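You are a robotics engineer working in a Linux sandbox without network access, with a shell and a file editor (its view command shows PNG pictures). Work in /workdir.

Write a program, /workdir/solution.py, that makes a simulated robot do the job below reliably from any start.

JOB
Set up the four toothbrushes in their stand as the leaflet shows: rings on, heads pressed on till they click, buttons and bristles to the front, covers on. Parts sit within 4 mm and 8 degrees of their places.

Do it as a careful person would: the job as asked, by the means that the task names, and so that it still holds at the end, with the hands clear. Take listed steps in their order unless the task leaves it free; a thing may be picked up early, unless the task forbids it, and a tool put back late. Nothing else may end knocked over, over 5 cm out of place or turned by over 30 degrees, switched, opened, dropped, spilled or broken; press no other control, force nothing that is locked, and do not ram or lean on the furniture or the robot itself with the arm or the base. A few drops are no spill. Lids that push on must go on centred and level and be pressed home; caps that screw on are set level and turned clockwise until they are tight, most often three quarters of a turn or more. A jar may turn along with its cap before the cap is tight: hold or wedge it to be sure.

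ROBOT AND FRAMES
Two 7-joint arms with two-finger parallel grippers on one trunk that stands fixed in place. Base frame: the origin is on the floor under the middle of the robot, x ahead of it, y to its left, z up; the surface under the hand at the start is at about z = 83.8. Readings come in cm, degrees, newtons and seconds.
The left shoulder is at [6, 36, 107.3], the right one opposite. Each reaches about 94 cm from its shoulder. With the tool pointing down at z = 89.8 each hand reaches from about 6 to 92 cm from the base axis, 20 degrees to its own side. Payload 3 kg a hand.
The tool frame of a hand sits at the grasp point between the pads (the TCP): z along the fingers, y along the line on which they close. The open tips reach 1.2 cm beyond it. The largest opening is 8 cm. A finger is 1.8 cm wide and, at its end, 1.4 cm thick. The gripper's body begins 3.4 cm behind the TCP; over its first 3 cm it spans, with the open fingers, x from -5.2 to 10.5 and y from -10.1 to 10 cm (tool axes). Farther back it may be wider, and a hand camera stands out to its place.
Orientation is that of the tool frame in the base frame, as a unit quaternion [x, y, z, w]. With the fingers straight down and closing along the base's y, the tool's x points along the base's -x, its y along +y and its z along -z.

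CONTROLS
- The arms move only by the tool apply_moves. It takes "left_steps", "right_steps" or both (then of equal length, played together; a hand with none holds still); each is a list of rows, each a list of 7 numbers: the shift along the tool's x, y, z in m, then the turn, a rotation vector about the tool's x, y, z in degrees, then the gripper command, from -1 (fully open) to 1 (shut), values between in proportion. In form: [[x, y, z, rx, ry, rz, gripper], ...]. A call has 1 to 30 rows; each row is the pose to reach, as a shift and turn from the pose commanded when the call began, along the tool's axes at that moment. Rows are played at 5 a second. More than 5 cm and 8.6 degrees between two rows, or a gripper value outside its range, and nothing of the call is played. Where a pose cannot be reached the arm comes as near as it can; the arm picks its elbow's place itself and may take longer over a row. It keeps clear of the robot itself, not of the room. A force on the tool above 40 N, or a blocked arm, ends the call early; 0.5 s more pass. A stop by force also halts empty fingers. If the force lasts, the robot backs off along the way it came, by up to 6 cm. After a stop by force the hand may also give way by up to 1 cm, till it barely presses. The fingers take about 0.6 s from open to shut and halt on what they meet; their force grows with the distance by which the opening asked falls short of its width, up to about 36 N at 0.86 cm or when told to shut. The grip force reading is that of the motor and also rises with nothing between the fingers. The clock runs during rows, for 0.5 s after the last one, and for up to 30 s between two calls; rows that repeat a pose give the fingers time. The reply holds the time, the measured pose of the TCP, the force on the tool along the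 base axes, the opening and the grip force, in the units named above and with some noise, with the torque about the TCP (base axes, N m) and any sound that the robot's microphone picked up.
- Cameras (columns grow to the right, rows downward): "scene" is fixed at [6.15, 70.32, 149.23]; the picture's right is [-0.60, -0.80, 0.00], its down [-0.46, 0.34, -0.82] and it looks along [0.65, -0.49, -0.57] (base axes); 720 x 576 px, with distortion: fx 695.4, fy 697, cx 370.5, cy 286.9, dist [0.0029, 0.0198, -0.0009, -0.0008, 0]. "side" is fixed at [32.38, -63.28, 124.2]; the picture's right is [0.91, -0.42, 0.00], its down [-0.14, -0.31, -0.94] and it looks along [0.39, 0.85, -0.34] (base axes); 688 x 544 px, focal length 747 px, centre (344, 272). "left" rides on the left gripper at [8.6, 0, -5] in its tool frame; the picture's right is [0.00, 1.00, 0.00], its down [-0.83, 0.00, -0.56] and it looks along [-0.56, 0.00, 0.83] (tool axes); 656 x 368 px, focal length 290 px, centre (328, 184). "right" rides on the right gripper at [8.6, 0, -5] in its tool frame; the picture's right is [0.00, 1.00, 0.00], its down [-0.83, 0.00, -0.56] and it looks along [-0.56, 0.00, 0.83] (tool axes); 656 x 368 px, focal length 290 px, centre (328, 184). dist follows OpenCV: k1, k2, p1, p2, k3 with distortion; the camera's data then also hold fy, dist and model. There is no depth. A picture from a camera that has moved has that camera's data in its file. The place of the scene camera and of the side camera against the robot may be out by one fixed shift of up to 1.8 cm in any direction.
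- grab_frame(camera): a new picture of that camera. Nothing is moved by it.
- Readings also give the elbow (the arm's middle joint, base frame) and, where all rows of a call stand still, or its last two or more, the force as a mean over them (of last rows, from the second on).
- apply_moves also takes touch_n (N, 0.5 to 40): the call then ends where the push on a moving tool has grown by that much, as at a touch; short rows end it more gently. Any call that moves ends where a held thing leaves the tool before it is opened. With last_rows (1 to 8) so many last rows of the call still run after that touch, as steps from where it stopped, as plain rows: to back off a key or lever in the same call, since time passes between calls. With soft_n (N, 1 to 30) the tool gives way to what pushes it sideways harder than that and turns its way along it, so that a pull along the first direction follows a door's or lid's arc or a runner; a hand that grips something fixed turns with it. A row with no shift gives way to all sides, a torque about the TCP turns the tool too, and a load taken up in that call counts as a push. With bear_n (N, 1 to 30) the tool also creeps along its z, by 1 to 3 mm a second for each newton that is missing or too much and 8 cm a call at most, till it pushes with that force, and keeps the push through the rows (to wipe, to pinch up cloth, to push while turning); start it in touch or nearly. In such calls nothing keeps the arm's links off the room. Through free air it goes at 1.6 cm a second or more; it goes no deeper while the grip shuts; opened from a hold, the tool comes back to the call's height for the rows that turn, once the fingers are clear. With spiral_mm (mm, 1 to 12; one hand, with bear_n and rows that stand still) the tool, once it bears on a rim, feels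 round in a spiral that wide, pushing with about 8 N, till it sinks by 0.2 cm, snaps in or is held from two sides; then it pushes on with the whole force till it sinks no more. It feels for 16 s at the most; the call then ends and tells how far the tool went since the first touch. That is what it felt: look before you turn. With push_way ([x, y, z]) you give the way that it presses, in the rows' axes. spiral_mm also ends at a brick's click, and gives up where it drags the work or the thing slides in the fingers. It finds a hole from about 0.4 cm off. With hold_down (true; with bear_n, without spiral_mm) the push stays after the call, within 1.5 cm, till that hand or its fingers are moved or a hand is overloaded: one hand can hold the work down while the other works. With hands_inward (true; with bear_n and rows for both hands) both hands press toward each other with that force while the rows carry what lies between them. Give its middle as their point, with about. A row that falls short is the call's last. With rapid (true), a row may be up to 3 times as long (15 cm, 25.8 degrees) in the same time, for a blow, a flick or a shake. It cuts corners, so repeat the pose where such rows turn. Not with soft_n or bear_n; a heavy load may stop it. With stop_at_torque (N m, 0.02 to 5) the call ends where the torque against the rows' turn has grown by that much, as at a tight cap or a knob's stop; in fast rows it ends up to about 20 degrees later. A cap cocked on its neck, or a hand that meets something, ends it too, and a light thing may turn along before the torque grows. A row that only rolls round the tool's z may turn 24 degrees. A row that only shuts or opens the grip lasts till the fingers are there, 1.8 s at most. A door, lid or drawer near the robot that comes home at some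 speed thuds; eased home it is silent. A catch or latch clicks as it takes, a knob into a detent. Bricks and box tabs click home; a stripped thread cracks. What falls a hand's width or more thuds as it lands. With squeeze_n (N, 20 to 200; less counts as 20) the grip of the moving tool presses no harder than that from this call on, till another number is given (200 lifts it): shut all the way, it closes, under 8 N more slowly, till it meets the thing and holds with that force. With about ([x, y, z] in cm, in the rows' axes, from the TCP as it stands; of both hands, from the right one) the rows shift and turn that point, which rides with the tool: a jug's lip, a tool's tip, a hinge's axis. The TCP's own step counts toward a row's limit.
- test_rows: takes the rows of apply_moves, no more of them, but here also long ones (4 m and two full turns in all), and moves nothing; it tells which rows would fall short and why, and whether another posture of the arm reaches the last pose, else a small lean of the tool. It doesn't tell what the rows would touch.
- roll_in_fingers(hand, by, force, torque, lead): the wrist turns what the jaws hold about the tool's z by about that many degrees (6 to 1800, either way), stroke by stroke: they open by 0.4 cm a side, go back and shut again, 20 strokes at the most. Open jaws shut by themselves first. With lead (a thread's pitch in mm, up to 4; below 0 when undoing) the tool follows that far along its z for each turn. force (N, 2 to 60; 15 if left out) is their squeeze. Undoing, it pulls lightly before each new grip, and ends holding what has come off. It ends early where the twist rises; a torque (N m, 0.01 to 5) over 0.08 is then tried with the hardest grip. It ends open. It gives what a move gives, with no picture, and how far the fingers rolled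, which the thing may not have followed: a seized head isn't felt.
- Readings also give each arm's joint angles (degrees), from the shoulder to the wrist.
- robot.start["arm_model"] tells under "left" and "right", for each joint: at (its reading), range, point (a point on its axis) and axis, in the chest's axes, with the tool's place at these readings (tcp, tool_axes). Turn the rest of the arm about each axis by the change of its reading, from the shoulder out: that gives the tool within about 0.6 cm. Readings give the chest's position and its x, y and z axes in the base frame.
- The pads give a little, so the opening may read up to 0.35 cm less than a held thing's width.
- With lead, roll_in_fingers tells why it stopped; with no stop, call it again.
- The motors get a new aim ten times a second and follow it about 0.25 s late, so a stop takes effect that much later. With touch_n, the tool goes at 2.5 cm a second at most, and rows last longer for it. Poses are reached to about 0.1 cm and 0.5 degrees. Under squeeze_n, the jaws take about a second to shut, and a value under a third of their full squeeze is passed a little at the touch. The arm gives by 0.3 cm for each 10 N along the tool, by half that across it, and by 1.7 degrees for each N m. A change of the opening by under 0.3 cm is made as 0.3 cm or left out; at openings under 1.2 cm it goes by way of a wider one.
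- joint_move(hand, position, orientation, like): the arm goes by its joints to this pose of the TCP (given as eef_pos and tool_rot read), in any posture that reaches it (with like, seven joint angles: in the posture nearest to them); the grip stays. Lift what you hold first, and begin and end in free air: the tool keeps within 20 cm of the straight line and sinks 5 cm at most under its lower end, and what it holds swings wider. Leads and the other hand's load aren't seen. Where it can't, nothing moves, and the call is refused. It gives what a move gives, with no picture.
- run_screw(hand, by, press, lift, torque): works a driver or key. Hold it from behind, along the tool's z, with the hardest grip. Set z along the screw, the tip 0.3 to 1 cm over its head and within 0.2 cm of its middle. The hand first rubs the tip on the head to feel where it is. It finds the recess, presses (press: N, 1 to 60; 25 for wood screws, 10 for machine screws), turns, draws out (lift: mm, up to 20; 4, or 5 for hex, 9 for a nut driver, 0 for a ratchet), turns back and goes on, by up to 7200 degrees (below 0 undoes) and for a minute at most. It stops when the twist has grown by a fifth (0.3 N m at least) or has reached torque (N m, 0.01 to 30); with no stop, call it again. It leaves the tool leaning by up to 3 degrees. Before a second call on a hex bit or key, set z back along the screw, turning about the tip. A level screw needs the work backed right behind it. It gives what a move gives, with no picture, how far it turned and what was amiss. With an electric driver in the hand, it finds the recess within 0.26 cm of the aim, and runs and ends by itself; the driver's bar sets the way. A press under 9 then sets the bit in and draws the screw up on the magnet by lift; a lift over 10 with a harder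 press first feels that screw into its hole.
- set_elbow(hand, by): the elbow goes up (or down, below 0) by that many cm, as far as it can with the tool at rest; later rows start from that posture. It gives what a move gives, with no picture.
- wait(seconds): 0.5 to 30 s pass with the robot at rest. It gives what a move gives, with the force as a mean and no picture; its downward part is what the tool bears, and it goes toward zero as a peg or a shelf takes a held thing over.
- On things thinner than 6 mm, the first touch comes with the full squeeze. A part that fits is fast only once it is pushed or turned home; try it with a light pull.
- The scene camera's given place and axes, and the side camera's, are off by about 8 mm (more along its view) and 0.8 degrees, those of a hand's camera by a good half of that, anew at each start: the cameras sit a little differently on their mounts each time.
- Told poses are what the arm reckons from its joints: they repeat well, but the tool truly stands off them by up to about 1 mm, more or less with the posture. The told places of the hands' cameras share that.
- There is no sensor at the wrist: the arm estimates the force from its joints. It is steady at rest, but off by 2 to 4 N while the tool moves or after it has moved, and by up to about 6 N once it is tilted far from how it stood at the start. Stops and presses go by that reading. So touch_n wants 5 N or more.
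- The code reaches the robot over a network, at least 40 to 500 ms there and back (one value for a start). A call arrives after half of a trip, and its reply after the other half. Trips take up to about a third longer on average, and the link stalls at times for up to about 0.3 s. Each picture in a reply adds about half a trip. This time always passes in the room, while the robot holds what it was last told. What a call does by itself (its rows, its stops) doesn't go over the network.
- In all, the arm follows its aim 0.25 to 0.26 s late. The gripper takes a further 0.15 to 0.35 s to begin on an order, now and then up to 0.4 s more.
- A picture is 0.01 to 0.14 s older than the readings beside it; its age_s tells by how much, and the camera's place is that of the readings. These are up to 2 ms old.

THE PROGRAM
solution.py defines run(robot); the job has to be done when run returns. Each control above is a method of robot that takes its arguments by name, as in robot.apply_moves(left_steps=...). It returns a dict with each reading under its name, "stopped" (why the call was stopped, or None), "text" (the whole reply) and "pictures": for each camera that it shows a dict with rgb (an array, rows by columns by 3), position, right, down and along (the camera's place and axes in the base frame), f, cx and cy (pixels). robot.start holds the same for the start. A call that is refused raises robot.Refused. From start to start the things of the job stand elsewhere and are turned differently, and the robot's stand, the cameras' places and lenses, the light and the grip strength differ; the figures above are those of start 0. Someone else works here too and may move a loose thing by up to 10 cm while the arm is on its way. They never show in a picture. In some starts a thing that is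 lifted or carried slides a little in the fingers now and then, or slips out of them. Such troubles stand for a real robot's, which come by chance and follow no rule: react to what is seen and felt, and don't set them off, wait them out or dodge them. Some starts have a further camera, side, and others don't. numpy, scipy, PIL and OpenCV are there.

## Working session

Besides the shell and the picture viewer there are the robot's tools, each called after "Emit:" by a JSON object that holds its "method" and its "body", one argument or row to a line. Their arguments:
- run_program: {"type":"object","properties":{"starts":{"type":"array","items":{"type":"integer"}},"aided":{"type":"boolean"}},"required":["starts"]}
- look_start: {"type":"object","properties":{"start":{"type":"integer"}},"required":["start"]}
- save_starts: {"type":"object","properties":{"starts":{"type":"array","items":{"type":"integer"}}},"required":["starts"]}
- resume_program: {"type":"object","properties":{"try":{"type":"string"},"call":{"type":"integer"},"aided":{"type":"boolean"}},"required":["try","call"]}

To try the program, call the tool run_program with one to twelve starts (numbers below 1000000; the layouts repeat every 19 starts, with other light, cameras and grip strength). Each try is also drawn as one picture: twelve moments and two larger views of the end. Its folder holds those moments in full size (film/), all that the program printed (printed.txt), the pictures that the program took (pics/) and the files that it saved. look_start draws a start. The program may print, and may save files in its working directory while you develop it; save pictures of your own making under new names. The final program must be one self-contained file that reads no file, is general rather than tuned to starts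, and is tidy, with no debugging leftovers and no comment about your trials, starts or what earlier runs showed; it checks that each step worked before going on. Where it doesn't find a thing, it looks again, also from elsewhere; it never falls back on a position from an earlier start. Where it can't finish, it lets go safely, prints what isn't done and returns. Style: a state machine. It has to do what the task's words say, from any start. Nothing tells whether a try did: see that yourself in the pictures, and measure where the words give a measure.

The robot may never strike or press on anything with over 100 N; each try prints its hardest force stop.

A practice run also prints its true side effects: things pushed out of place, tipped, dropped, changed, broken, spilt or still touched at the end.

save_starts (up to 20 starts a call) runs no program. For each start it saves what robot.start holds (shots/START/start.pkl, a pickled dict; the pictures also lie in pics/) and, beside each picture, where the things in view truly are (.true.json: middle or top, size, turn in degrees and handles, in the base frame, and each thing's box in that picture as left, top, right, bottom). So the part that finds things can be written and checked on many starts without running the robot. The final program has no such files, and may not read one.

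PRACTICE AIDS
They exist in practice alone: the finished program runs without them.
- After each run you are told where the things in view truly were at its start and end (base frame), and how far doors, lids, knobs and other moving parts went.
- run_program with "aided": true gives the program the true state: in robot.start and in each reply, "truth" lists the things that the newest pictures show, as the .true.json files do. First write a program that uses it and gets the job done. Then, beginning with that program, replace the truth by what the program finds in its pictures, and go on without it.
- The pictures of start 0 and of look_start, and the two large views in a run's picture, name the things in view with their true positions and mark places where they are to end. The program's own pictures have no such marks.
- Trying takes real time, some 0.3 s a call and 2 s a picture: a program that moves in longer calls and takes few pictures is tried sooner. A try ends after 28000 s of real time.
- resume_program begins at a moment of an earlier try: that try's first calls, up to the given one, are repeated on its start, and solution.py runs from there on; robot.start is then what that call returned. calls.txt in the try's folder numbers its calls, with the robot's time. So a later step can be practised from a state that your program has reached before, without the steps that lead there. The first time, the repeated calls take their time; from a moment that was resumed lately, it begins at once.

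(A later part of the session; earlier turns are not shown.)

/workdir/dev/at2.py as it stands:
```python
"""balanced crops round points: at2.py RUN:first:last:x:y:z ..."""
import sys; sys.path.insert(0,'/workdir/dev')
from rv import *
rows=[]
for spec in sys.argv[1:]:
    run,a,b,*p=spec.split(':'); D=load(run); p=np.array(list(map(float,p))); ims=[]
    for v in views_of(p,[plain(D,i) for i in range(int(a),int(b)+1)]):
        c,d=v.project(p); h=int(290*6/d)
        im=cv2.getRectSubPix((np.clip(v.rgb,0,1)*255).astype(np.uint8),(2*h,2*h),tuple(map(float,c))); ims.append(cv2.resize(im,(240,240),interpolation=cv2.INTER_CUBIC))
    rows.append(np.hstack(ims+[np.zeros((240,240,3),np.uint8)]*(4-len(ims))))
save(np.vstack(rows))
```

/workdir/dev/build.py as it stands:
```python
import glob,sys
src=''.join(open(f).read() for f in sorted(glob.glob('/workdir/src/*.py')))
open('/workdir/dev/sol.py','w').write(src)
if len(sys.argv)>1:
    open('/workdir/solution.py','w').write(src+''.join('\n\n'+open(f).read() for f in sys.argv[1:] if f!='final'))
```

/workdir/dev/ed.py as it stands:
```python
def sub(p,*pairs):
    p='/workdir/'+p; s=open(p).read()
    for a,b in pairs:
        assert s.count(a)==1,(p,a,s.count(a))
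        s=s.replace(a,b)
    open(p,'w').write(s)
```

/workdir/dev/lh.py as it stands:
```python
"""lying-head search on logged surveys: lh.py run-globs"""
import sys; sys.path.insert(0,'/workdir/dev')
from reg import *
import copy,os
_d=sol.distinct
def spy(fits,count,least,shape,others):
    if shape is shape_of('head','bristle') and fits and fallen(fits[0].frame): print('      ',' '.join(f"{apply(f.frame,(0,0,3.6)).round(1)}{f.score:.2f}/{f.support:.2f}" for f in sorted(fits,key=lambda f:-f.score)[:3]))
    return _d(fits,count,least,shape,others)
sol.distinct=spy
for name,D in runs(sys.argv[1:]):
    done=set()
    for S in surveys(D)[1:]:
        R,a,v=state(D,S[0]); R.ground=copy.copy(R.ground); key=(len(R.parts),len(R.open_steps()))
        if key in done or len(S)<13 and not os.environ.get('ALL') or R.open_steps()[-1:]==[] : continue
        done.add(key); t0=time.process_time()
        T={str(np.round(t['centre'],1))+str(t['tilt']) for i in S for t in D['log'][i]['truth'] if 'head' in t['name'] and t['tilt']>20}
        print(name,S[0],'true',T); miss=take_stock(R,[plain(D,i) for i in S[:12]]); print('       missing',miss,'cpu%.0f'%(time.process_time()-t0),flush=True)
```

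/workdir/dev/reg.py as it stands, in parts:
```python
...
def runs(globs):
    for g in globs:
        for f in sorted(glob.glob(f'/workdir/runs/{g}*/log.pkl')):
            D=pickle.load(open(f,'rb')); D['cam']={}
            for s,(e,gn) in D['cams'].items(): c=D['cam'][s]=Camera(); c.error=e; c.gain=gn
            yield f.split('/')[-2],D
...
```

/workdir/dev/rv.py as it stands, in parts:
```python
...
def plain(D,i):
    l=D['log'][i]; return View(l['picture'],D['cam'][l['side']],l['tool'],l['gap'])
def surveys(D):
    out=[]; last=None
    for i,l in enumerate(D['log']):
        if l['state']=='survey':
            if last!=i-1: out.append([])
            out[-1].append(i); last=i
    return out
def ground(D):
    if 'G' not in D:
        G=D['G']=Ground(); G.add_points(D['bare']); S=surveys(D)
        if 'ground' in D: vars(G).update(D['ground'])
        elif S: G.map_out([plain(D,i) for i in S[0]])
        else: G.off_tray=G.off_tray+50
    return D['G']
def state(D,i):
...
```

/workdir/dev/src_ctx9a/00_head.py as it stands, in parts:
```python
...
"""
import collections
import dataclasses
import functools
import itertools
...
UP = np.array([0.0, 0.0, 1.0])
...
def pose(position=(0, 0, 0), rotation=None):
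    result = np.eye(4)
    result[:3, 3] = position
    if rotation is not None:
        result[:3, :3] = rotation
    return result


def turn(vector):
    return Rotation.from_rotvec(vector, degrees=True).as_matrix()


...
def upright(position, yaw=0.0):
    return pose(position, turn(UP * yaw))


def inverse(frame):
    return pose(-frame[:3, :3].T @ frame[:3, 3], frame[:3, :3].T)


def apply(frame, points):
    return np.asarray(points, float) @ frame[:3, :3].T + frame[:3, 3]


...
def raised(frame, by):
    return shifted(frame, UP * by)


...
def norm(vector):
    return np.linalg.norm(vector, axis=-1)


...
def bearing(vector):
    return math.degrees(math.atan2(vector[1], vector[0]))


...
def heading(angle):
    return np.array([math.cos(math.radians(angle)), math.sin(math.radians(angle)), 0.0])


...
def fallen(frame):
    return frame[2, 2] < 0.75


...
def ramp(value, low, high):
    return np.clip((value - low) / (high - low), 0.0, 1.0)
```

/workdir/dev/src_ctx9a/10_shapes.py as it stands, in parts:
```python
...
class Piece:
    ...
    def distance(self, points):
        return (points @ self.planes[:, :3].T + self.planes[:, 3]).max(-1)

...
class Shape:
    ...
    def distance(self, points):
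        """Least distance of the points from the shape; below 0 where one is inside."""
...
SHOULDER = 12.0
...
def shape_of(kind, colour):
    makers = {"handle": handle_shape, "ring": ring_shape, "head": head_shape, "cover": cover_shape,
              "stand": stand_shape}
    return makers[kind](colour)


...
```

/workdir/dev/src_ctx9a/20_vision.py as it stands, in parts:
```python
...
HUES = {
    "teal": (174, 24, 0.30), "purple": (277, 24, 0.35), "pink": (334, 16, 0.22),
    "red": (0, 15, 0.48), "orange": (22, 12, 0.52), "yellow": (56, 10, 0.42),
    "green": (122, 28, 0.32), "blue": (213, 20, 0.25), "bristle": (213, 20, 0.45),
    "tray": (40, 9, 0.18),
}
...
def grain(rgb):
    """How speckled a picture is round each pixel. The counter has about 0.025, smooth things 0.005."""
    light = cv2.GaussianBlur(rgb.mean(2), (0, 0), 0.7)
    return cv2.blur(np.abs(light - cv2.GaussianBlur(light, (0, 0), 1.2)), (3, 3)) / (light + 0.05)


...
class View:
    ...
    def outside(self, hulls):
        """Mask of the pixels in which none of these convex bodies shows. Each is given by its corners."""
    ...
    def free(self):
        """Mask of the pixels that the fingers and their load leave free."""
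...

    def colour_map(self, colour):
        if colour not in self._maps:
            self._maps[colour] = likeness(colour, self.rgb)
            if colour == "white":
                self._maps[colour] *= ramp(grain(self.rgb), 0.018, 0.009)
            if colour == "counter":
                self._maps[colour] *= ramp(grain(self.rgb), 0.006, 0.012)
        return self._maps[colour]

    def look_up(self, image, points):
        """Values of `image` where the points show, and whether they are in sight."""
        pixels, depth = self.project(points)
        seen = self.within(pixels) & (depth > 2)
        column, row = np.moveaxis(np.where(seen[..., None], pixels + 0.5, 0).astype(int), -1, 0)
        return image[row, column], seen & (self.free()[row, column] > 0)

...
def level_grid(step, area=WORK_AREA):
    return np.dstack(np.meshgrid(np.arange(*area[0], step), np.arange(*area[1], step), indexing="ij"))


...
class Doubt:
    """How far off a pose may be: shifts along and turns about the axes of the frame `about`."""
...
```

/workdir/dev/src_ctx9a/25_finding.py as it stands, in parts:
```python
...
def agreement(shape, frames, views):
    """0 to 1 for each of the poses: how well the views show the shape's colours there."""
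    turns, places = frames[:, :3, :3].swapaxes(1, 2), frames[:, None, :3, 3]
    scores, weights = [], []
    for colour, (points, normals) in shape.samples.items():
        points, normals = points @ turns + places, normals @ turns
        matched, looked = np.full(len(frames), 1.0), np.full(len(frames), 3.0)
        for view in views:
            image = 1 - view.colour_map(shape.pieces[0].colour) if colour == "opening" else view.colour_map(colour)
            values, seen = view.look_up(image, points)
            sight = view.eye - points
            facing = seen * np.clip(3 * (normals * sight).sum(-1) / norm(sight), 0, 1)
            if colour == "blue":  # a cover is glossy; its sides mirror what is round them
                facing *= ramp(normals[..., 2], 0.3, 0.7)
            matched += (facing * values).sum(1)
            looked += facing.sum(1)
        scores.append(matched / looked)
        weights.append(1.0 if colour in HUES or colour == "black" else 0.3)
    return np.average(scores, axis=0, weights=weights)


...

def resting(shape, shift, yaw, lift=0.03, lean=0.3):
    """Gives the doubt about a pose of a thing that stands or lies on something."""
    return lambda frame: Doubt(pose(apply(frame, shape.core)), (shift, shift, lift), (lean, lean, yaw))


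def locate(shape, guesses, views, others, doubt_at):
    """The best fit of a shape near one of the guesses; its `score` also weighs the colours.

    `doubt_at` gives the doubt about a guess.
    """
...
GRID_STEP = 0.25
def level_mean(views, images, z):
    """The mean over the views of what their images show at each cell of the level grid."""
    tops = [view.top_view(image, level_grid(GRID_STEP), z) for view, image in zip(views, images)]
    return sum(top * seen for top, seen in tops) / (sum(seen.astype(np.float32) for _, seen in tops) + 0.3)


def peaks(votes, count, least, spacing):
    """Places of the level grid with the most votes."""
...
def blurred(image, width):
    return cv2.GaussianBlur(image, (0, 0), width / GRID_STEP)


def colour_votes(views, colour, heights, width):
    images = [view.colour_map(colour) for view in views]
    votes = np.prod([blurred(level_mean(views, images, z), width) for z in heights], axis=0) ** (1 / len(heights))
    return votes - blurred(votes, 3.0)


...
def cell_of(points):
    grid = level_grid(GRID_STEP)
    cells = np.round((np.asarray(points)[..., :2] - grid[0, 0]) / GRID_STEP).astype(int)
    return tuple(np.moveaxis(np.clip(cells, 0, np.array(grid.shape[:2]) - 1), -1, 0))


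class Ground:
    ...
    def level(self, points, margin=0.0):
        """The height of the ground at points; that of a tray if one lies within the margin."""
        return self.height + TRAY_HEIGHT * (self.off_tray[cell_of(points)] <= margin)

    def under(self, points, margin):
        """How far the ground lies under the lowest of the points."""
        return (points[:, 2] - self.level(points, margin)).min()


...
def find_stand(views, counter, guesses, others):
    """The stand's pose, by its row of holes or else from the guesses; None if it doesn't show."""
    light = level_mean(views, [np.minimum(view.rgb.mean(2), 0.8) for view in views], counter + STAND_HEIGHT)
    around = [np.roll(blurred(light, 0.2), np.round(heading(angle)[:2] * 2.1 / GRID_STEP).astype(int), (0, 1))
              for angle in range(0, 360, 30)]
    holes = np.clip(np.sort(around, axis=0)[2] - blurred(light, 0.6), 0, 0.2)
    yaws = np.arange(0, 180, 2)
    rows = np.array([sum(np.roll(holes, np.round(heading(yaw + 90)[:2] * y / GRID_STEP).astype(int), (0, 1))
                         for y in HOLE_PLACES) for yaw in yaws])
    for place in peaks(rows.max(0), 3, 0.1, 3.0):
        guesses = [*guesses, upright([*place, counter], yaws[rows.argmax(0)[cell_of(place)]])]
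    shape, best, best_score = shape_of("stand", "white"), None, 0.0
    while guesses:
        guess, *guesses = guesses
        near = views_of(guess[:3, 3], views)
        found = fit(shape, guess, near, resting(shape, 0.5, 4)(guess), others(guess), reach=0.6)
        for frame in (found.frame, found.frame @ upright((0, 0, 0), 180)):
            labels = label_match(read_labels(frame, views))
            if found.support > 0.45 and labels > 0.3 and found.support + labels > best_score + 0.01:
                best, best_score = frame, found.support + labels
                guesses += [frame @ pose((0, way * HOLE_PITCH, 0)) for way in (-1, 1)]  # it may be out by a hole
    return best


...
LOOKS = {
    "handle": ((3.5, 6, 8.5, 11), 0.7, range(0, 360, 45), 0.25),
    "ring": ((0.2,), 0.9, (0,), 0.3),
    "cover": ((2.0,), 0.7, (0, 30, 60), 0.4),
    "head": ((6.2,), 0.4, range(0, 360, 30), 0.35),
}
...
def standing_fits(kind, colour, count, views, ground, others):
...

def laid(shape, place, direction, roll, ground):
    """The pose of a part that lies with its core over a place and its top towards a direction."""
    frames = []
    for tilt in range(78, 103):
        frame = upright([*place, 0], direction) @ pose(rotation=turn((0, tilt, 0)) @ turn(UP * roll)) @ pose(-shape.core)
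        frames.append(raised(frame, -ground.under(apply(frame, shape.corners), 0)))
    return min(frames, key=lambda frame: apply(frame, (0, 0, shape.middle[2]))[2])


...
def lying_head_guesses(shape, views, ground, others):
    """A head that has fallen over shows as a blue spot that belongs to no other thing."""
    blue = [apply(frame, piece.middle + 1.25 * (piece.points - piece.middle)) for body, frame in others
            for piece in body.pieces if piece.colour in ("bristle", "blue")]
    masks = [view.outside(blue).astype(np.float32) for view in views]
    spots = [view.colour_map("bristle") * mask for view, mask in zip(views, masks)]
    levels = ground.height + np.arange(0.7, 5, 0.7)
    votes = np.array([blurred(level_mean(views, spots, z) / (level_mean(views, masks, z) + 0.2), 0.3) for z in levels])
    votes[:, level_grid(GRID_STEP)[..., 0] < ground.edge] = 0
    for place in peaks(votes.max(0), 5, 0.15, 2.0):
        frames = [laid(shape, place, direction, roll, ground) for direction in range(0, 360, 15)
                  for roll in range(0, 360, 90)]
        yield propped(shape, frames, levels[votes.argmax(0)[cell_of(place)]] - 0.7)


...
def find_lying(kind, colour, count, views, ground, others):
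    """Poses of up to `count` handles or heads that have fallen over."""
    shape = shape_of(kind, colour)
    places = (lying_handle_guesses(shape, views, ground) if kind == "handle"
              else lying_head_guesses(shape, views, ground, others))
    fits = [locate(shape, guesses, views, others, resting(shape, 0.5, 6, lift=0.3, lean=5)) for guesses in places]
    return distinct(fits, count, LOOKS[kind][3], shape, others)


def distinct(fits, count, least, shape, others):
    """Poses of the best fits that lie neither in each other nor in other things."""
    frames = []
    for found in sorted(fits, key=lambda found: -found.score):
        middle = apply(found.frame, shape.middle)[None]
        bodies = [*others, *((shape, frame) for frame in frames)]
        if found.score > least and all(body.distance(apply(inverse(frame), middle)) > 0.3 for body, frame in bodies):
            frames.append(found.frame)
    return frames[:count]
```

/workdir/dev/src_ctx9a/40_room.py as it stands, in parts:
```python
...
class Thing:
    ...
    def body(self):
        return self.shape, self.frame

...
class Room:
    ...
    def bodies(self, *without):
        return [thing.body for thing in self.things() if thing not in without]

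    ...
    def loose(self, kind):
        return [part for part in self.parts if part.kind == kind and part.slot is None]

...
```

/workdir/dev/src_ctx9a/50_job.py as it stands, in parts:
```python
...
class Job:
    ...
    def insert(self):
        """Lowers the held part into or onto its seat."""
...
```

View /tmp/v.png

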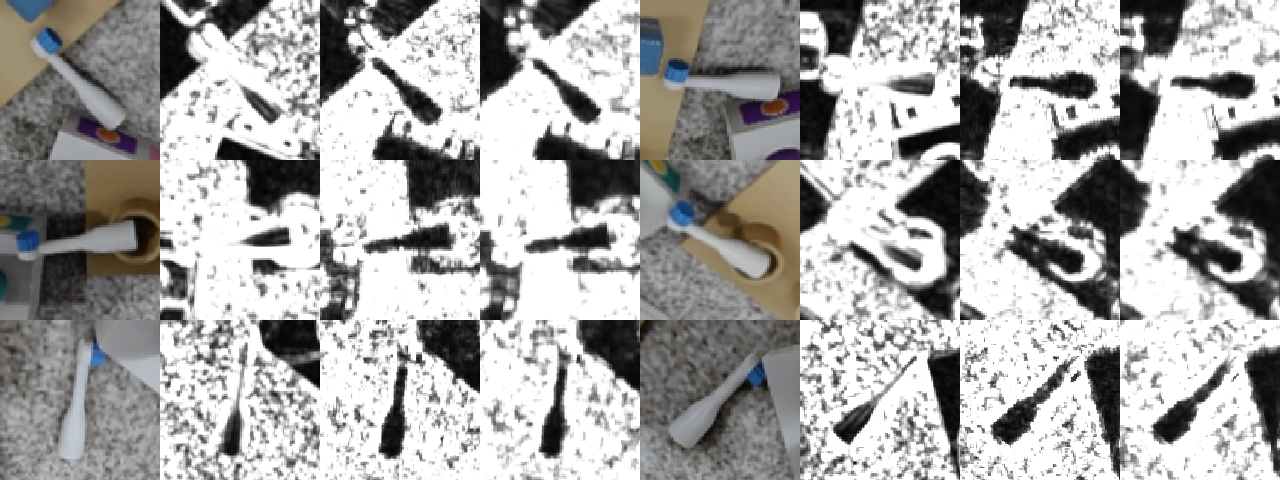

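```bash
cd /workdir && export OMP_NUM_THREADS=1 && cat dev/sv.py; cat > /tmp/c.py <<'E'
import sys; sys.path.insert(0,'/workdir/dev')
from reg import *
def g2(rgb,b=3):
    light=cv2.GaussianBlur(rgb.mean(2),(0,0),0.5)
    return np.sqrt(np.maximum(cv2.cornerMinEigenVal(light,b),0))/(light+.05)
for name,D in runs(['027','028','029']):
    S=surveys(D)[0]; V=[plain(D,i) for i in S]; R,a,v=state(D,S[-1]+1); out=name
    for side in 'left','right':
        W=[w for w,i in zip(V,S) if D['log'][i]['side']==side]; G=[g2(w.rgb) for w in W]; O=[grain(w.rgb) for w in W]
        def col(M,P):
            r=[w.look_up(m,P) for w,m in zip(W,M)]; return np.concatenate([x[s] for x,s in r])
        out+=f" | {side[0]} ctr new {np.percentile(col(G,D['bare']),[10,50])*1000//1} old {np.percentile(col(O,D['bare']),[10,50])*1000//1}"
        if side=='right':
            P=np.vstack([apply(p.frame,[[0,0,z] for z in (1,1.5,2,2.5,3)]) for p in R.loose('head')]); 
            out+=f" head new {np.percentile(col(G,P),[50,80])*1000//1} old {np.percentile(col(O,P),[50,80])*1000//1} tray% {np.mean(col([w.colour_map('tray') for w in W],P)):.2f}"
    print(out)
E
python3 /tmp/c.py
```

```text
"""re-run the surveys of logged runs: sv.py run-globs"""
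import sys; sys.path.insert(0,'/workdir/dev')
from reg import *
import os
for name,D in runs(sys.argv[1:]):
    for S in surveys(D)[:int(os.environ.get('NS',9))]:
        for n in ([12] if len(S)<=12 else [12,len(S)]):
            t0=time.process_time(); R,a,v=state(D,S[0]); import copy; R.ground=copy.copy(R.ground); V=[plain(D,i) for i in S[:n]]
            miss=take_stock(R,V); T={}
            for i in S:
                for t in D['log'][i]['truth']: T[t['name']+str(np.round(t['centre']))]=t
            out=[]; worst=0
            for p in R.parts:
                if p.slot is not None: continue
                e,y=terr({'truth':list(T.values())},p,p.frame)
                if fallen(p.frame): out.append(f'FALLEN {p} {p.place.round(1)} {p.frame[:3,2].round(2)} {p.frame[:3,0].round(2)}')
                elif np.isnan(e[0]): out.append(f'{p}?{p.frame[:3,3].round(1)}{yaw_of(p.frame):.0f}')
                elif norm(e)>.35 or abs(y)>15: out.append(f'{p} {e.round(2)} {y:.0f}')
            print(name,S[0],n,'cpu%.0f'%(time.process_time()-t0),'missing',miss,'|'.join(out),flush=True)
027_start19 | l ctr new [16. 46.] old [11. 26.] | r ctr new [26. 68.] old [16. 36.] head new [10. 15.] old [6. 9.] tray% 0.01
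027_start20 | l ctr new [12. 32.] old [ 7. 18.] | r ctr new [29. 68.] old [17. 36.] head new [ 8. 13.] old [6. 8.] tray% 0.00
027_start21 | l ctr new [20. 45.] old [12. 25.] | r ctr new [17. 37.] old [10. 21.] head new [ 6. 10.] old [4. 6.] tray% 0.00
027_start22 | l ctr new [15. 47.] old [10. 26.] | r ctr new [16. 37.] old [ 9. 20.] head new [11. 15.] old [6. 8.] tray% 0.04
027_start23 | l ctr new [14. 38.] old [ 9. 22.] | r ctr new [17. 44.] old [10. 25.] head new [10. 14.] old [6. 9.] tray% 0.01
027_start24 | l ctr new [10. 25.] old [ 6. 15.] | r ctr new [18. 39.] old [10. 21.] head new [ 7. 10.] old [5. 7.] tray% 0.01
027_start25 | l ctr new [12. 52.] old [10. 29.] | r ctr new [18. 41.] old [10. 23.] head new [10. 15.] old [5. 8.] tray% 0.00
027_start26 | l ctr new [15. 38.] old [ 9. 22.] | r ctr new [28. 73.] old [19. 38.] head new [11. 17.] old [ 5. 10.] tray% 0.03
028_start27 | l ctr new [17. 50.] old [12. 29.] | r ctr new [19. 43.] old [11. 23.] head new [ 9. 12.] old [6. 9.] tray% 0.00
028_start28 | l ctr new [13. 45.] old [10. 26.] | r ctr new [14. 35.] old [ 9. 20.] head new [ 8. 12.] old [5. 8.] tray% 0.00
028_start29 | l ctr new [20. 52.] old [13. 29.] | r ctr new [23. 52.] old [14. 28.] head new [12. 17.] old [ 6. 10.] tray% 0.02
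028_start30 | l ctr new [19. 46.] old [11. 26.] | r ctr new [38. 81.] old [22. 45.] head new [12. 17.] old [ 7. 11.] tray% 0.05
028_start31 | l ctr new [16. 41.] old [10. 23.] | r ctr new [22. 47.] old [12. 25.] head new [ 8. 12.] old [4. 7.] tray% 0.00
028_start32 | l ctr new [16. 42.] old [10. 24.] | r ctr new [24. 60.] old [15. 32.] head new [ 9. 13.] old [6. 8.] tray% 0.00
028_start37 | l ctr new [16. 44.] old [11. 25.] | r ctr new [14. 36.] old [10. 21.] head new [ 7. 10.] old [4. 7.] tray% 0.00
029_start38 | l ctr new [19. 49.] old [12. 28.] | r ctr new [17. 38.] old [10. 20.] head new [10. 16.] old [ 6. 10.] tray% 0.03
029_start41 | l ctr new [14. 58.] old [12. 32.] | r ctr new [25. 73.] old [17. 41.] head new [16. 22.] old [ 8. 12.] tray% 0.03
029_start43 | l ctr new [16. 44.] old [11. 24.] | r ctr new [29. 65.] old [17. 34.] head new [11. 15.] old [5. 8.] tray% 0.00
029_start46 | l ctr new [23. 60.] old [14. 34.] | r ctr new [16. 35.] old [ 9. 19.] head new [ 9. 15.] old [6. 9.] tray% 0.00
029_start48 | l ctr new [15. 45.] old [10. 25.] | r ctr new [23. 53.] old [14. 29.] head new [ 9. 14.] old [5. 8.] tray% 0.03
```

```bash
cd /workdir && export OMP_NUM_THREADS=1 && cat > /tmp/e.py <<'E'
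import sys; sys.path.insert(0,'/workdir/dev')
from ed import sub
sub('/workdir/src/20_vision.py',
('''    """How speckled a picture is round each pixel. The counter has about 0.025, smooth things 0.005."""
    light = cv2.GaussianBlur(rgb.mean(2), (0, 0), 0.7)
    return cv2.blur(np.abs(light - cv2.GaussianBlur(light, (0, 0), 1.2)), (3, 3)) / (light + 0.05)
''','''    """How speckled a picture is round each pixel: about 0.045 on the counter, 0.01 on smooth things and edges."""
    light = cv2.GaussianBlur(rgb.mean(2), (0, 0), 0.5)
    return np.sqrt(np.abs(cv2.cornerMinEigenVal(light, 3))) / (light + 0.05)
'''),
('''ramp(grain(self.rgb), 0.018, 0.009)''','''ramp(grain(self.rgb), 0.03, 0.015) * (1 - self.colour_map("tray"))'''),
('''ramp(grain(self.rgb), 0.006, 0.012)''','''ramp(grain(self.rgb), 0.01, 0.02)'''))
E
python3 /tmp/e.py && python3 dev/build.py && python3 dev/lh.py 029_start43 029_start48 029_start41 026_start0 2>&1 | head -40
```

```text
Traceback (most recent call last):
  File "/tmp/e.py", line 3, in <module>
    sub('/workdir/src/20_vision.py',
    ~~~^^^^^^^^^^^^^^^^^^^^^^^^^^^^^
  File "/workdir/dev/ed.py", line 2, in sub
    p='/workdir/'+p; s=open(p).read()
                       ~~~~^^^
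FileNotFoundError: [Errno 2] No such file or directory: '/workdir//workdir/src/20_vision.py'
```

```bash
cd /workdir && export OMP_NUM_THREADS=1 && sed -i "s#'/workdir/src#'src#" /tmp/e.py && python3 /tmp/e.py && python3 dev/build.py && sed -i 's/if key in done or len(S)<13.*: continue/if key in done or len(done)>1 or R.open_steps()[-1:]==[] or not any("head" in t["name"] and t["tilt"]>20 for i in S for t in D["log"][i]["truth"]): continue/' dev/lh.py && python3 dev/lh.py 029_start43 029_start48 026_start0 022 2>&1 | head -40
```

```text
029_start43 138 true {'[73.3 15.7 85.1]84'}
       [71.3 15.6 85.3]0.37/0.57 [89.  12.1 88.4]0.20/0.31 [89.7  2.9 89.3]0.19/0.40
       missing ['yellow ring'] cpu38
029_start43 173 true {'[73.3 15.7 85.1]84'}
       [71.9 15.9 85.3]0.38/0.57 [89.1 12.2 88.4]0.23/0.36 [89.9  2.8 88.5]0.17/0.36
       missing ['yellow ring'] cpu36
029_start48 82 true {'[76.  25.  87.8]84'}
       [76.  18.9 88.3]0.40/0.50 [88.6 -8.6 88.6]0.20/0.39 [91.1 -9.8 86.8]0.13/0.29
       missing [] cpu38
029_start48 113 true {'[76.  25.  87.8]84'}
       [75.7 18.9 88. ]0.33/0.46 [78.  20.2 86.7]0.21/0.38 [90.6 -3.1 89.1]0.19/0.32
       missing ['head'] cpu38
026_start0 143 true {'[69.5 10.3 84.6]91'}
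       [69.4 10.1 84.9]0.41/0.88 [83.9  7.  88.5]0.20/0.34 [97.4 17.2 85.3]0.00/0.00
       missing [] cpu41
026_start0 172 true {'[69.5 10.1 84.6]91'}
       [69.4 12.4 84.7]0.31/0.51 [94.2 25.9 88.5]0.11/0.35 [94.  29.6 88.3]0.07/0.18
       missing ['head', 'head'] cpu48
022_start8 18 true {'[82.3 28.1 84.7]88', '[ 71.6 -20.9  85.5]88'}
       [89.2  2.  88.2]0.23/0.36 [88.5 -0.1 88.9]0.15/0.32 [89.4  2.9 88. ]0.15/0.32
       missing ['head', 'head'] cpu31
```

```bash
cd /workdir && export OMP_NUM_THREADS=1 && python3 /tmp/b.py 029_start43 138
```

```text
[143, 142, 149, 141] [72.25 13.   85.2 ]
[[12 12  9  9 11 12 12 10 12 10 12 15 16 19 18 18 21 17 14 14 13 15 15 14]
 [50 48 47 46 45 44 45 46 51 53 53 53 59 58 62 67 69 67 65 58 54 53 51 50]
 [46 46 46 47 48 48 50 50 49 49 47 48 47 48 48 50 51 47 43 43 45 48 43 45]
 [52 52 54 56 63 70 68 65 60 56 53 51 48 48 46 41 42 47 45 44 46 49 50 51]]
75 270 0.72 sup 0.27 white 0.14 br 0.95 ag 0.66 [70.9 10.3 85.6] [ 1.  -0.3  0. ]
240 90 0.73 sup 0.41 white 0.33 br 0.88 ag 0.68 [72.9 15.8 85.1] [ 0.9 -0.4  0.1]
90 270 0.72 sup 0.26 white 0.12 br 1.00 ag 0.66 [71.2 10.2 85.9] [ 1.  -0.2 -0.1]
225 90 0.72 sup 0.32 white 0.25 br 0.69 ag 0.67 [73.5 15.6 85.2] [ 0.8 -0.6 -0. ]
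255 90 0.72 sup 0.44 white 0.36 br 0.97 ag 0.68 [72.9 15.8 85.1] [ 0.9 -0.3  0.1]
105 270 0.70 sup 0.21 white 0.08 br 0.93 ag 0.64 [72.   9.9 85.6] [ 1.   0.1 -0.1]
270 90 0.70 sup 0.53 white 0.47 br 0.95 ag 0.67 [71.9 15.8 85.1] [ 1.  -0.1 -0.1]
60 270 0.71 sup 0.22 white 0.10 br 0.80 ag 0.63 [70.6 10.6 85. ] [ 0.9 -0.4 -0. ]
210 90 0.70 sup 0.44 white 0.37 br 0.78 ag 0.66 [73.7 15.5 86. ] [ 0.7 -0.6 -0.3]
120 270 0.68 sup 0.15 white 0.03 br 0.85 ag 0.65 [72.6  9.9 85.9] [ 0.9  0.3 -0.2]
```

View /tmp/v.png

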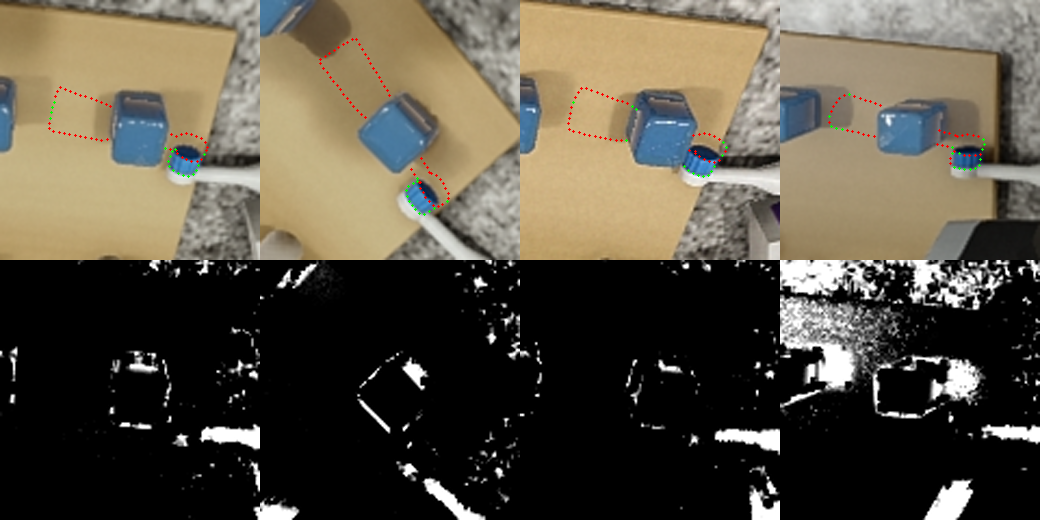

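```bash
cd /workdir && export OMP_NUM_THREADS=1 && cat > /tmp/e.py <<'E'
import sys; sys.path.insert(0,'/workdir/dev')
from ed import sub
sub('src/25_finding.py',
('''def resting(shape, shift, yaw, lift=0.03, lean=0.3):
    """Gives the doubt about a pose of a thing that stands or lies on something."""
    return lambda frame: Doubt(pose(apply(frame, shape.core)), (shift, shift, lift), (lean, lean, yaw))
''','''def resting(shape, shift, yaw, lift=0.03, lean=0.3):
    """Gives the doubt about a pose of a thing that rests on something level."""
    return lambda frame: Doubt(pose(apply(frame, shape.core)), (shift, shift, lift), (lean, lean, yaw))


def lying(shape, shift, swing):
    """Gives the doubt about a pose of a long part that lies, and may have rolled."""
    return lambda frame: Doubt(frame @ pose(shape.core), (shift,) * 3, (swing, swing, 3 * swing))
'''),
('''        weights.append(1.0 if colour in HUES or colour == "black" else 0.3)
''','''        weights.append(1.0 if colour in HUES or colour == "black" or fallen(frames[0]) else 0.3)
'''),
('''        frames = [laid(shape, place, direction, roll, ground) for direction in range(0, 360, 15)
                  for roll in range(0, 360, 90)]
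''','''        frames = [laid(shape, place, direction, roll, ground) for direction in range(0, 360, 10)
                  for roll in range(45, 316, 45)]
'''),
('''resting(shape, 0.5, 6, lift=0.3, lean=5)) for''','''lying(shape, 0.4 if kind == "handle" else 0.2, 5)) for'''),
)
E
python3 /tmp/e.py && python3 dev/build.py && python3 dev/lh.py 029_start43 029_start48 026_start0 022 2>&1 | head -40
```

```text
029_start43 138 true {'[73.3 15.7 85.1]84'}
       [73.5 15.6 85.1]0.62/0.97 [89.4 12.1 88.1]0.25/0.34 [89.6 15.5 87.9]0.18/0.29
       missing ['yellow ring'] cpu49
029_start43 173 true {'[73.3 15.7 85.1]84'}
       [73.4 15.6 85.2]0.53/0.92 [89.2 12.2 88.3]0.25/0.35 [87.6  5.1 88.1]0.13/0.21
       missing ['yellow ring'] cpu50
029_start48 82 true {'[76.  25.  87.8]84'}
       [76.3 19.  87.7]0.44/0.57 [89.  -8.8 88.3]0.21/0.35 [89.8 -8.6 86.4]0.15/0.25
       missing [] cpu52
029_start48 113 true {'[76.  25.  87.8]84'}
       [77.  19.2 87.6]0.45/0.61 [89.  -8.7 88.4]0.20/0.34 [78.1 20.4 86.1]0.18/0.31
       missing ['head'] cpu51
026_start0 143 true {'[69.5 10.3 84.6]91'}
       [66.4 14.3 84.8]0.28/0.51 [84.   1.1 88.3]0.22/0.35 [96.  17.2 85.5]0.10/0.19
       missing ['head'] cpu56
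026_start0 172 true {'[69.5 10.1 84.6]91'}
       [66.1 14.2 85.2]0.29/0.49 [96.8 20.7 88.9]0.13/0.26 [98.3 19.8 87.9]0.08/0.16
       missing ['head', 'head'] cpu50
022_start8 18 true {'[82.3 28.1 84.7]88', '[ 71.6 -20.9  85.5]88'}
       [89.6  1.9 87.9]0.24/0.35 [90.1  5.2 87.6]0.16/0.27 [92.7 -6.3 84.5]0.15/0.29
       missing ['head', 'head'] cpu31
```

```bash
cd /workdir && export OMP_NUM_THREADS=1 && cat > /tmp/e.py <<'E'
import sys; sys.path.insert(0,'/workdir/dev')
from ed import sub
sub('src/25_finding.py',
('''    for tilt in range(78, 103):
        frame = upright([*place, 0], direction) @ pose(rotation=turn((0, tilt, 0)) @ turn(UP * roll)) @ pose(-shape.core)
''','''    for tilt in range(78, 103, 2):
        frame = upright([*place, 0], direction) @ pose(rotation=turn((0, tilt, 0))) @ upright((0, 0, 0), roll)
        frame = frame @ pose(-shape.core)
'''),
('''    fits = [locate(shape, guesses, views, others, lying(shape, 0.4 if kind == "handle" else 0.2, 5)) for guesses in places]
''','''    places = ([frame for frame in guesses if not lies_in(shape, frame, others, -0.3)] for guesses in places)
    doubt_at = lying(shape, 0.4 if kind == "handle" else 0.2, 5)
    fits = [locate(shape, guesses, views, others, doubt_at) for guesses in places if guesses]
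'''),
('''def distinct(fits''','''def lies_in(shape, frame, bodies, margin):
    """Whether the shape's axis comes within the margin of one of the bodies."""
    axis = apply(frame, np.linspace(0.4, 1.6, 7)[:, None] * shape.middle)
    return any(body.distance(apply(inverse(place), axis)) < margin for body, place in bodies)


def distinct(fits'''),
)
E
python3 /tmp/e.py && python3 dev/build.py && python3 dev/lh.py 029_start48 026_start0 2>&1 | head -40; python3 dev/at2.py 022_start8:18:29:82.3:28.1:84.7 022_start8:18:29:71.6:-20.9:85.5
```

```text
029_start48 82 true {'[76.  25.  87.8]84'}
       [77.  19.2 87.7]0.46/0.63 [89.  -8.8 88.3]0.21/0.35 [89.8 -8.6 86.4]0.15/0.25
       missing ['head'] cpu46
029_start48 113 true {'[76.  25.  87.8]84'}
       [76.7 19.2 87.4]0.49/0.64 [77.9 26.4 86. ]0.21/0.46 [89.  -8.7 88.4]0.20/0.34
       missing ['head'] cpu47
026_start0 143 true {'[69.5 10.3 84.6]91'}
       [69.5 10.1 84.9]0.44/0.89 [84.   1.1 88.3]0.22/0.35 [96.  17.2 85.5]0.10/0.19
       missing [] cpu51
026_start0 172 true {'[69.5 10.1 84.6]91'}
       [69.5 11.6 85.5]0.30/0.53 [92.9 23.6 88. ]0.13/0.27 [98.3 19.8 87.9]0.08/0.16
       missing ['head', 'head'] cpu51
```

View /tmp/v.png

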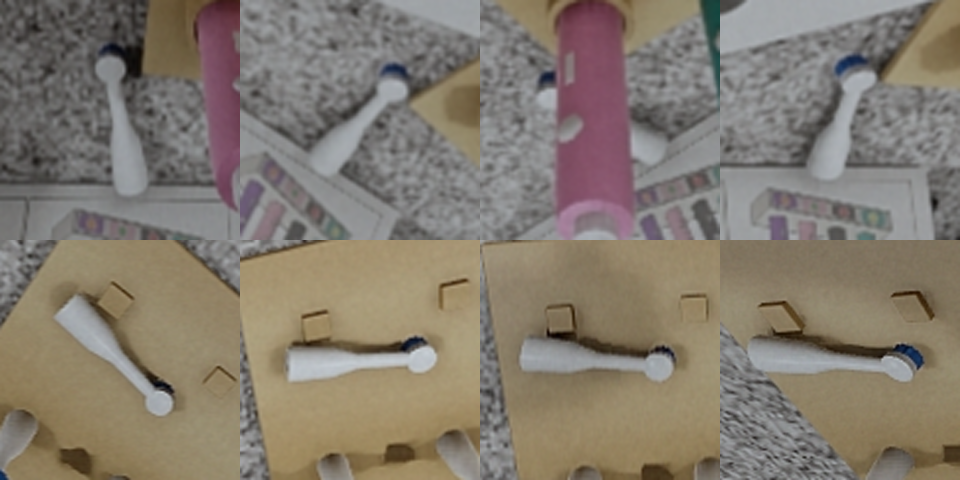

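```bash
cd /workdir && export OMP_NUM_THREADS=1 && python3 - <<'E'
import sys,re; sys.path.insert(0,'/workdir/dev')
from ed import sub
s=open('src/25_finding.py').read()
a=s.index('def laid('); b=s.index('def lies_in(')
s=s[:a]+'''def laid(shape, height, point, direction, ground):
    """The pose of a part that lies with its top towards a direction, and its axis, at this height, over a point.

    It lies on the ground, unless the point is well above that.
    """
    frames = []
    for tilt in range(78, 103, 2):
        frame = upright(point, direction) @ pose(rotation=turn((0, tilt, 0))) @ pose((0, 0, -height))
        frames.append(raised(frame, max(-0.7, -ground.under(apply(frame, shape.corners), 0))))
    return min(frames, key=lambda frame: apply(frame, (0, 0, shape.middle[2]))[2])


def lying_handle_guesses(shape, views, ground):
    """A handle that has fallen over shows as a stripe of its colour."""
    grid = level_grid(GRID_STEP)
    for level in (ground.height + 1.7, ground.height + 3.2):
        votes = np.maximum(colour_votes(views, shape.pieces[0].colour, [level], 0.6), 0)
        for middle in peaks(blurred(votes, 2.0), 3, 0.03, 8.0):
            for _ in range(3):
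                near = norm(grid - middle) < 7
                middle = np.average(grid[near], axis=0, weights=votes[near] ** 2 + 1e-9)
            along = np.linalg.eigh(np.cov(grid[near].T, aweights=votes[near] ** 2 + 1e-9))[1][:, 1]
            yield [laid(shape, SHOULDER / 2, [*middle, level], bearing(way), ground) for way in (along, -along)]


def lying_head_guesses(shape, views, ground):
    """A head that has fallen over shows by its thick end, as a smooth white spot."""
    levels = ground.height + np.arange(1.2, 4.5, 0.8)
    whites = [blurred(level_mean(views, [view.colour_map("white") for view in views], z), 0.35) for z in levels]
    votes = np.array([white - surroundings(white, 1.9)[-4] for white in whites])
    votes[:, level_grid(GRID_STEP)[..., 0] < ground.edge] = 0
    for place in peaks(votes.max(0), 6, 0.25, 3.0):
        point = [*place, levels[votes.argmax(0)[cell_of(place)]]]
        yield [laid(shape, 1.6, point, direction, ground) for direction in range(0, 360, 10)]


def find_standing(kind, colour, count, views, ground, others):
    """Poses of up to `count` parts of one kind that stand on the counter or a tray."""
    fits = standing_fits(kind, colour, count, views, ground, others)
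    return distinct(fits, count, LOOKS[kind][3], shape_of(kind, colour), others)


def find_lying(kind, colour, count, views, ground, others):
    """Poses of up to `count` handles or heads that have fallen over."""
    shape, fits = shape_of(kind, colour), []
    views = [view.without(others) for view in views] if kind == "head" else views
    for frames in (lying_head_guesses if kind == "head" else lying_handle_guesses)(shape, views, ground):
        guesses = [frame @ upright((0, 0, 0), roll) for frame in frames if not lies_in(shape, frame, others, -0.3)
                   for roll in range(0, 360, 60)]
        if guesses:
            fits.append(locate(shape, guesses, views, others, lying(shape, 0.4, 5)))
    return distinct(fits, count, LOOKS[kind][3], shape, others)


'''+s[b:]
open('src/25_finding.py','w').write(s)
sub('src/25_finding.py',
('''    around = [np.roll(blurred(light, 0.2), np.round(heading(angle)[:2] * 2.1 / GRID_STEP).astype(int), (0, 1))
              for angle in range(0, 360, 30)]
    holes = np.clip(np.sort(around, axis=0)[2] - blurred(light, 0.6), 0, 0.2)
''','''    holes = np.clip(surroundings(blurred(light, 0.2), 2.1)[2] - blurred(light, 0.6), 0, 0.2)
'''),
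('''    rows = np.array([sum(np.roll(holes, np.round(heading(yaw + 90)[:2] * y / GRID_STEP).astype(int), (0, 1))
                         for y in HOLE_PLACES) for yaw in yaws])
''','''    rows = np.array([sum(displaced(holes, y * heading(yaw + 90)) for y in HOLE_PLACES) for yaw in yaws])
'''),
('''def colour_votes(''','''def displaced(image, by):
    return np.roll(image, np.round(by[:2] / GRID_STEP).astype(int), (0, 1))


def surroundings(image, radius):
    """For each cell of the level grid, the values at twelve places round it, from the least up."""
    return np.sort([displaced(image, radius * heading(angle)) for angle in range(0, 360, 30)], axis=0)


def colour_votes('''),
('Doubt(frame @ pose(shape.core), (shift,) * 3','Doubt(frame @ pose((0, 0, shape.middle[2])), (shift,) * 3'),
)
sub('src/20_vision.py',
('''    def colour_map(self, colour):''','''    def without(self, bodies):
        """A copy in which these bodies, given as (shape, pose) pairs, count as out of sight."""
        view = copy.copy(self)
        hulls = [apply(frame, 1.2 * piece.points - 0.2 * piece.middle) for shape, frame in bodies for piece in shape.solids]
        view._maps = {**self._maps, "free": self.free() & self.outside(hulls)}
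        return view

    def colour_map(self, colour):'''))
sub('src/00_head.py',('import collections\n','import collections\nimport copy\n'))
E
python3 dev/build.py && (python3 dev/lh.py 029_start48 026_start0 > /tmp/o1 2>&1 & python3 dev/lh.py 029_start43 022 > /tmp/o2 2>&1; wait; cat /tmp/o1 /tmp/o2)
```

```text
029_start48 82 true {'[76.  25.  87.8]84'}
       [76.1 24.8 88.1]0.52/0.82 [86.5 11.1 84.9]0.36/0.64 [78.2 22.3 86.8]0.21/0.36
       missing [] cpu47
029_start48 113 true {'[76.  25.  87.8]84'}
       [76.2 24.8 87.9]0.45/0.92 [86.8 11.6 84.5]0.34/0.56 [ 92.6 -47.   85.9]0.17/0.44
       missing [] cpu44
026_start0 143 true {'[69.5 10.3 84.6]91'}
       [69.4 10.1 85. ]0.68/0.95 [ 86.  -51.2  85.1]0.21/0.61 [ 83.6 -50.2  86.5]0.17/0.47
       missing [] cpu49
026_start0 172 true {'[69.5 10.1 84.6]91'}
       [69.5 10.  84.9]0.57/0.79 [67.7 12.6 85.7]0.27/0.50 [ 85.5 -51.2  85.3]0.18/0.48
       missing ['head'] cpu50
029_start43 138 true {'[73.3 15.7 85.1]84'}
       [73.5 15.6 85.2]0.61/0.97 [91.4 43.7 87.9]0.15/0.35 [ 97.4 -33.8  86.2]0.13/0.37
       missing ['yellow ring'] cpu47
029_start43 173 true {'[73.3 15.7 85.1]84'}
       [73.5 15.6 85.2]0.61/0.97 [ 93.1 -20.3  85.9]0.15/0.32 [98.4 44.4 86.8]0.15/0.38
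       missing ['yellow ring'] cpu43
022_start8 18 true {'[ 71.6 -20.9  85.5]88', '[82.3 28.1 84.7]88'}
       [ 71.6 -20.9  85.6]0.27/0.86 [85.8 26.4 85.2]0.18/0.47 [92.7 34.5 85.6]0.17/0.39
       missing ['head', 'head'] cpu28
```

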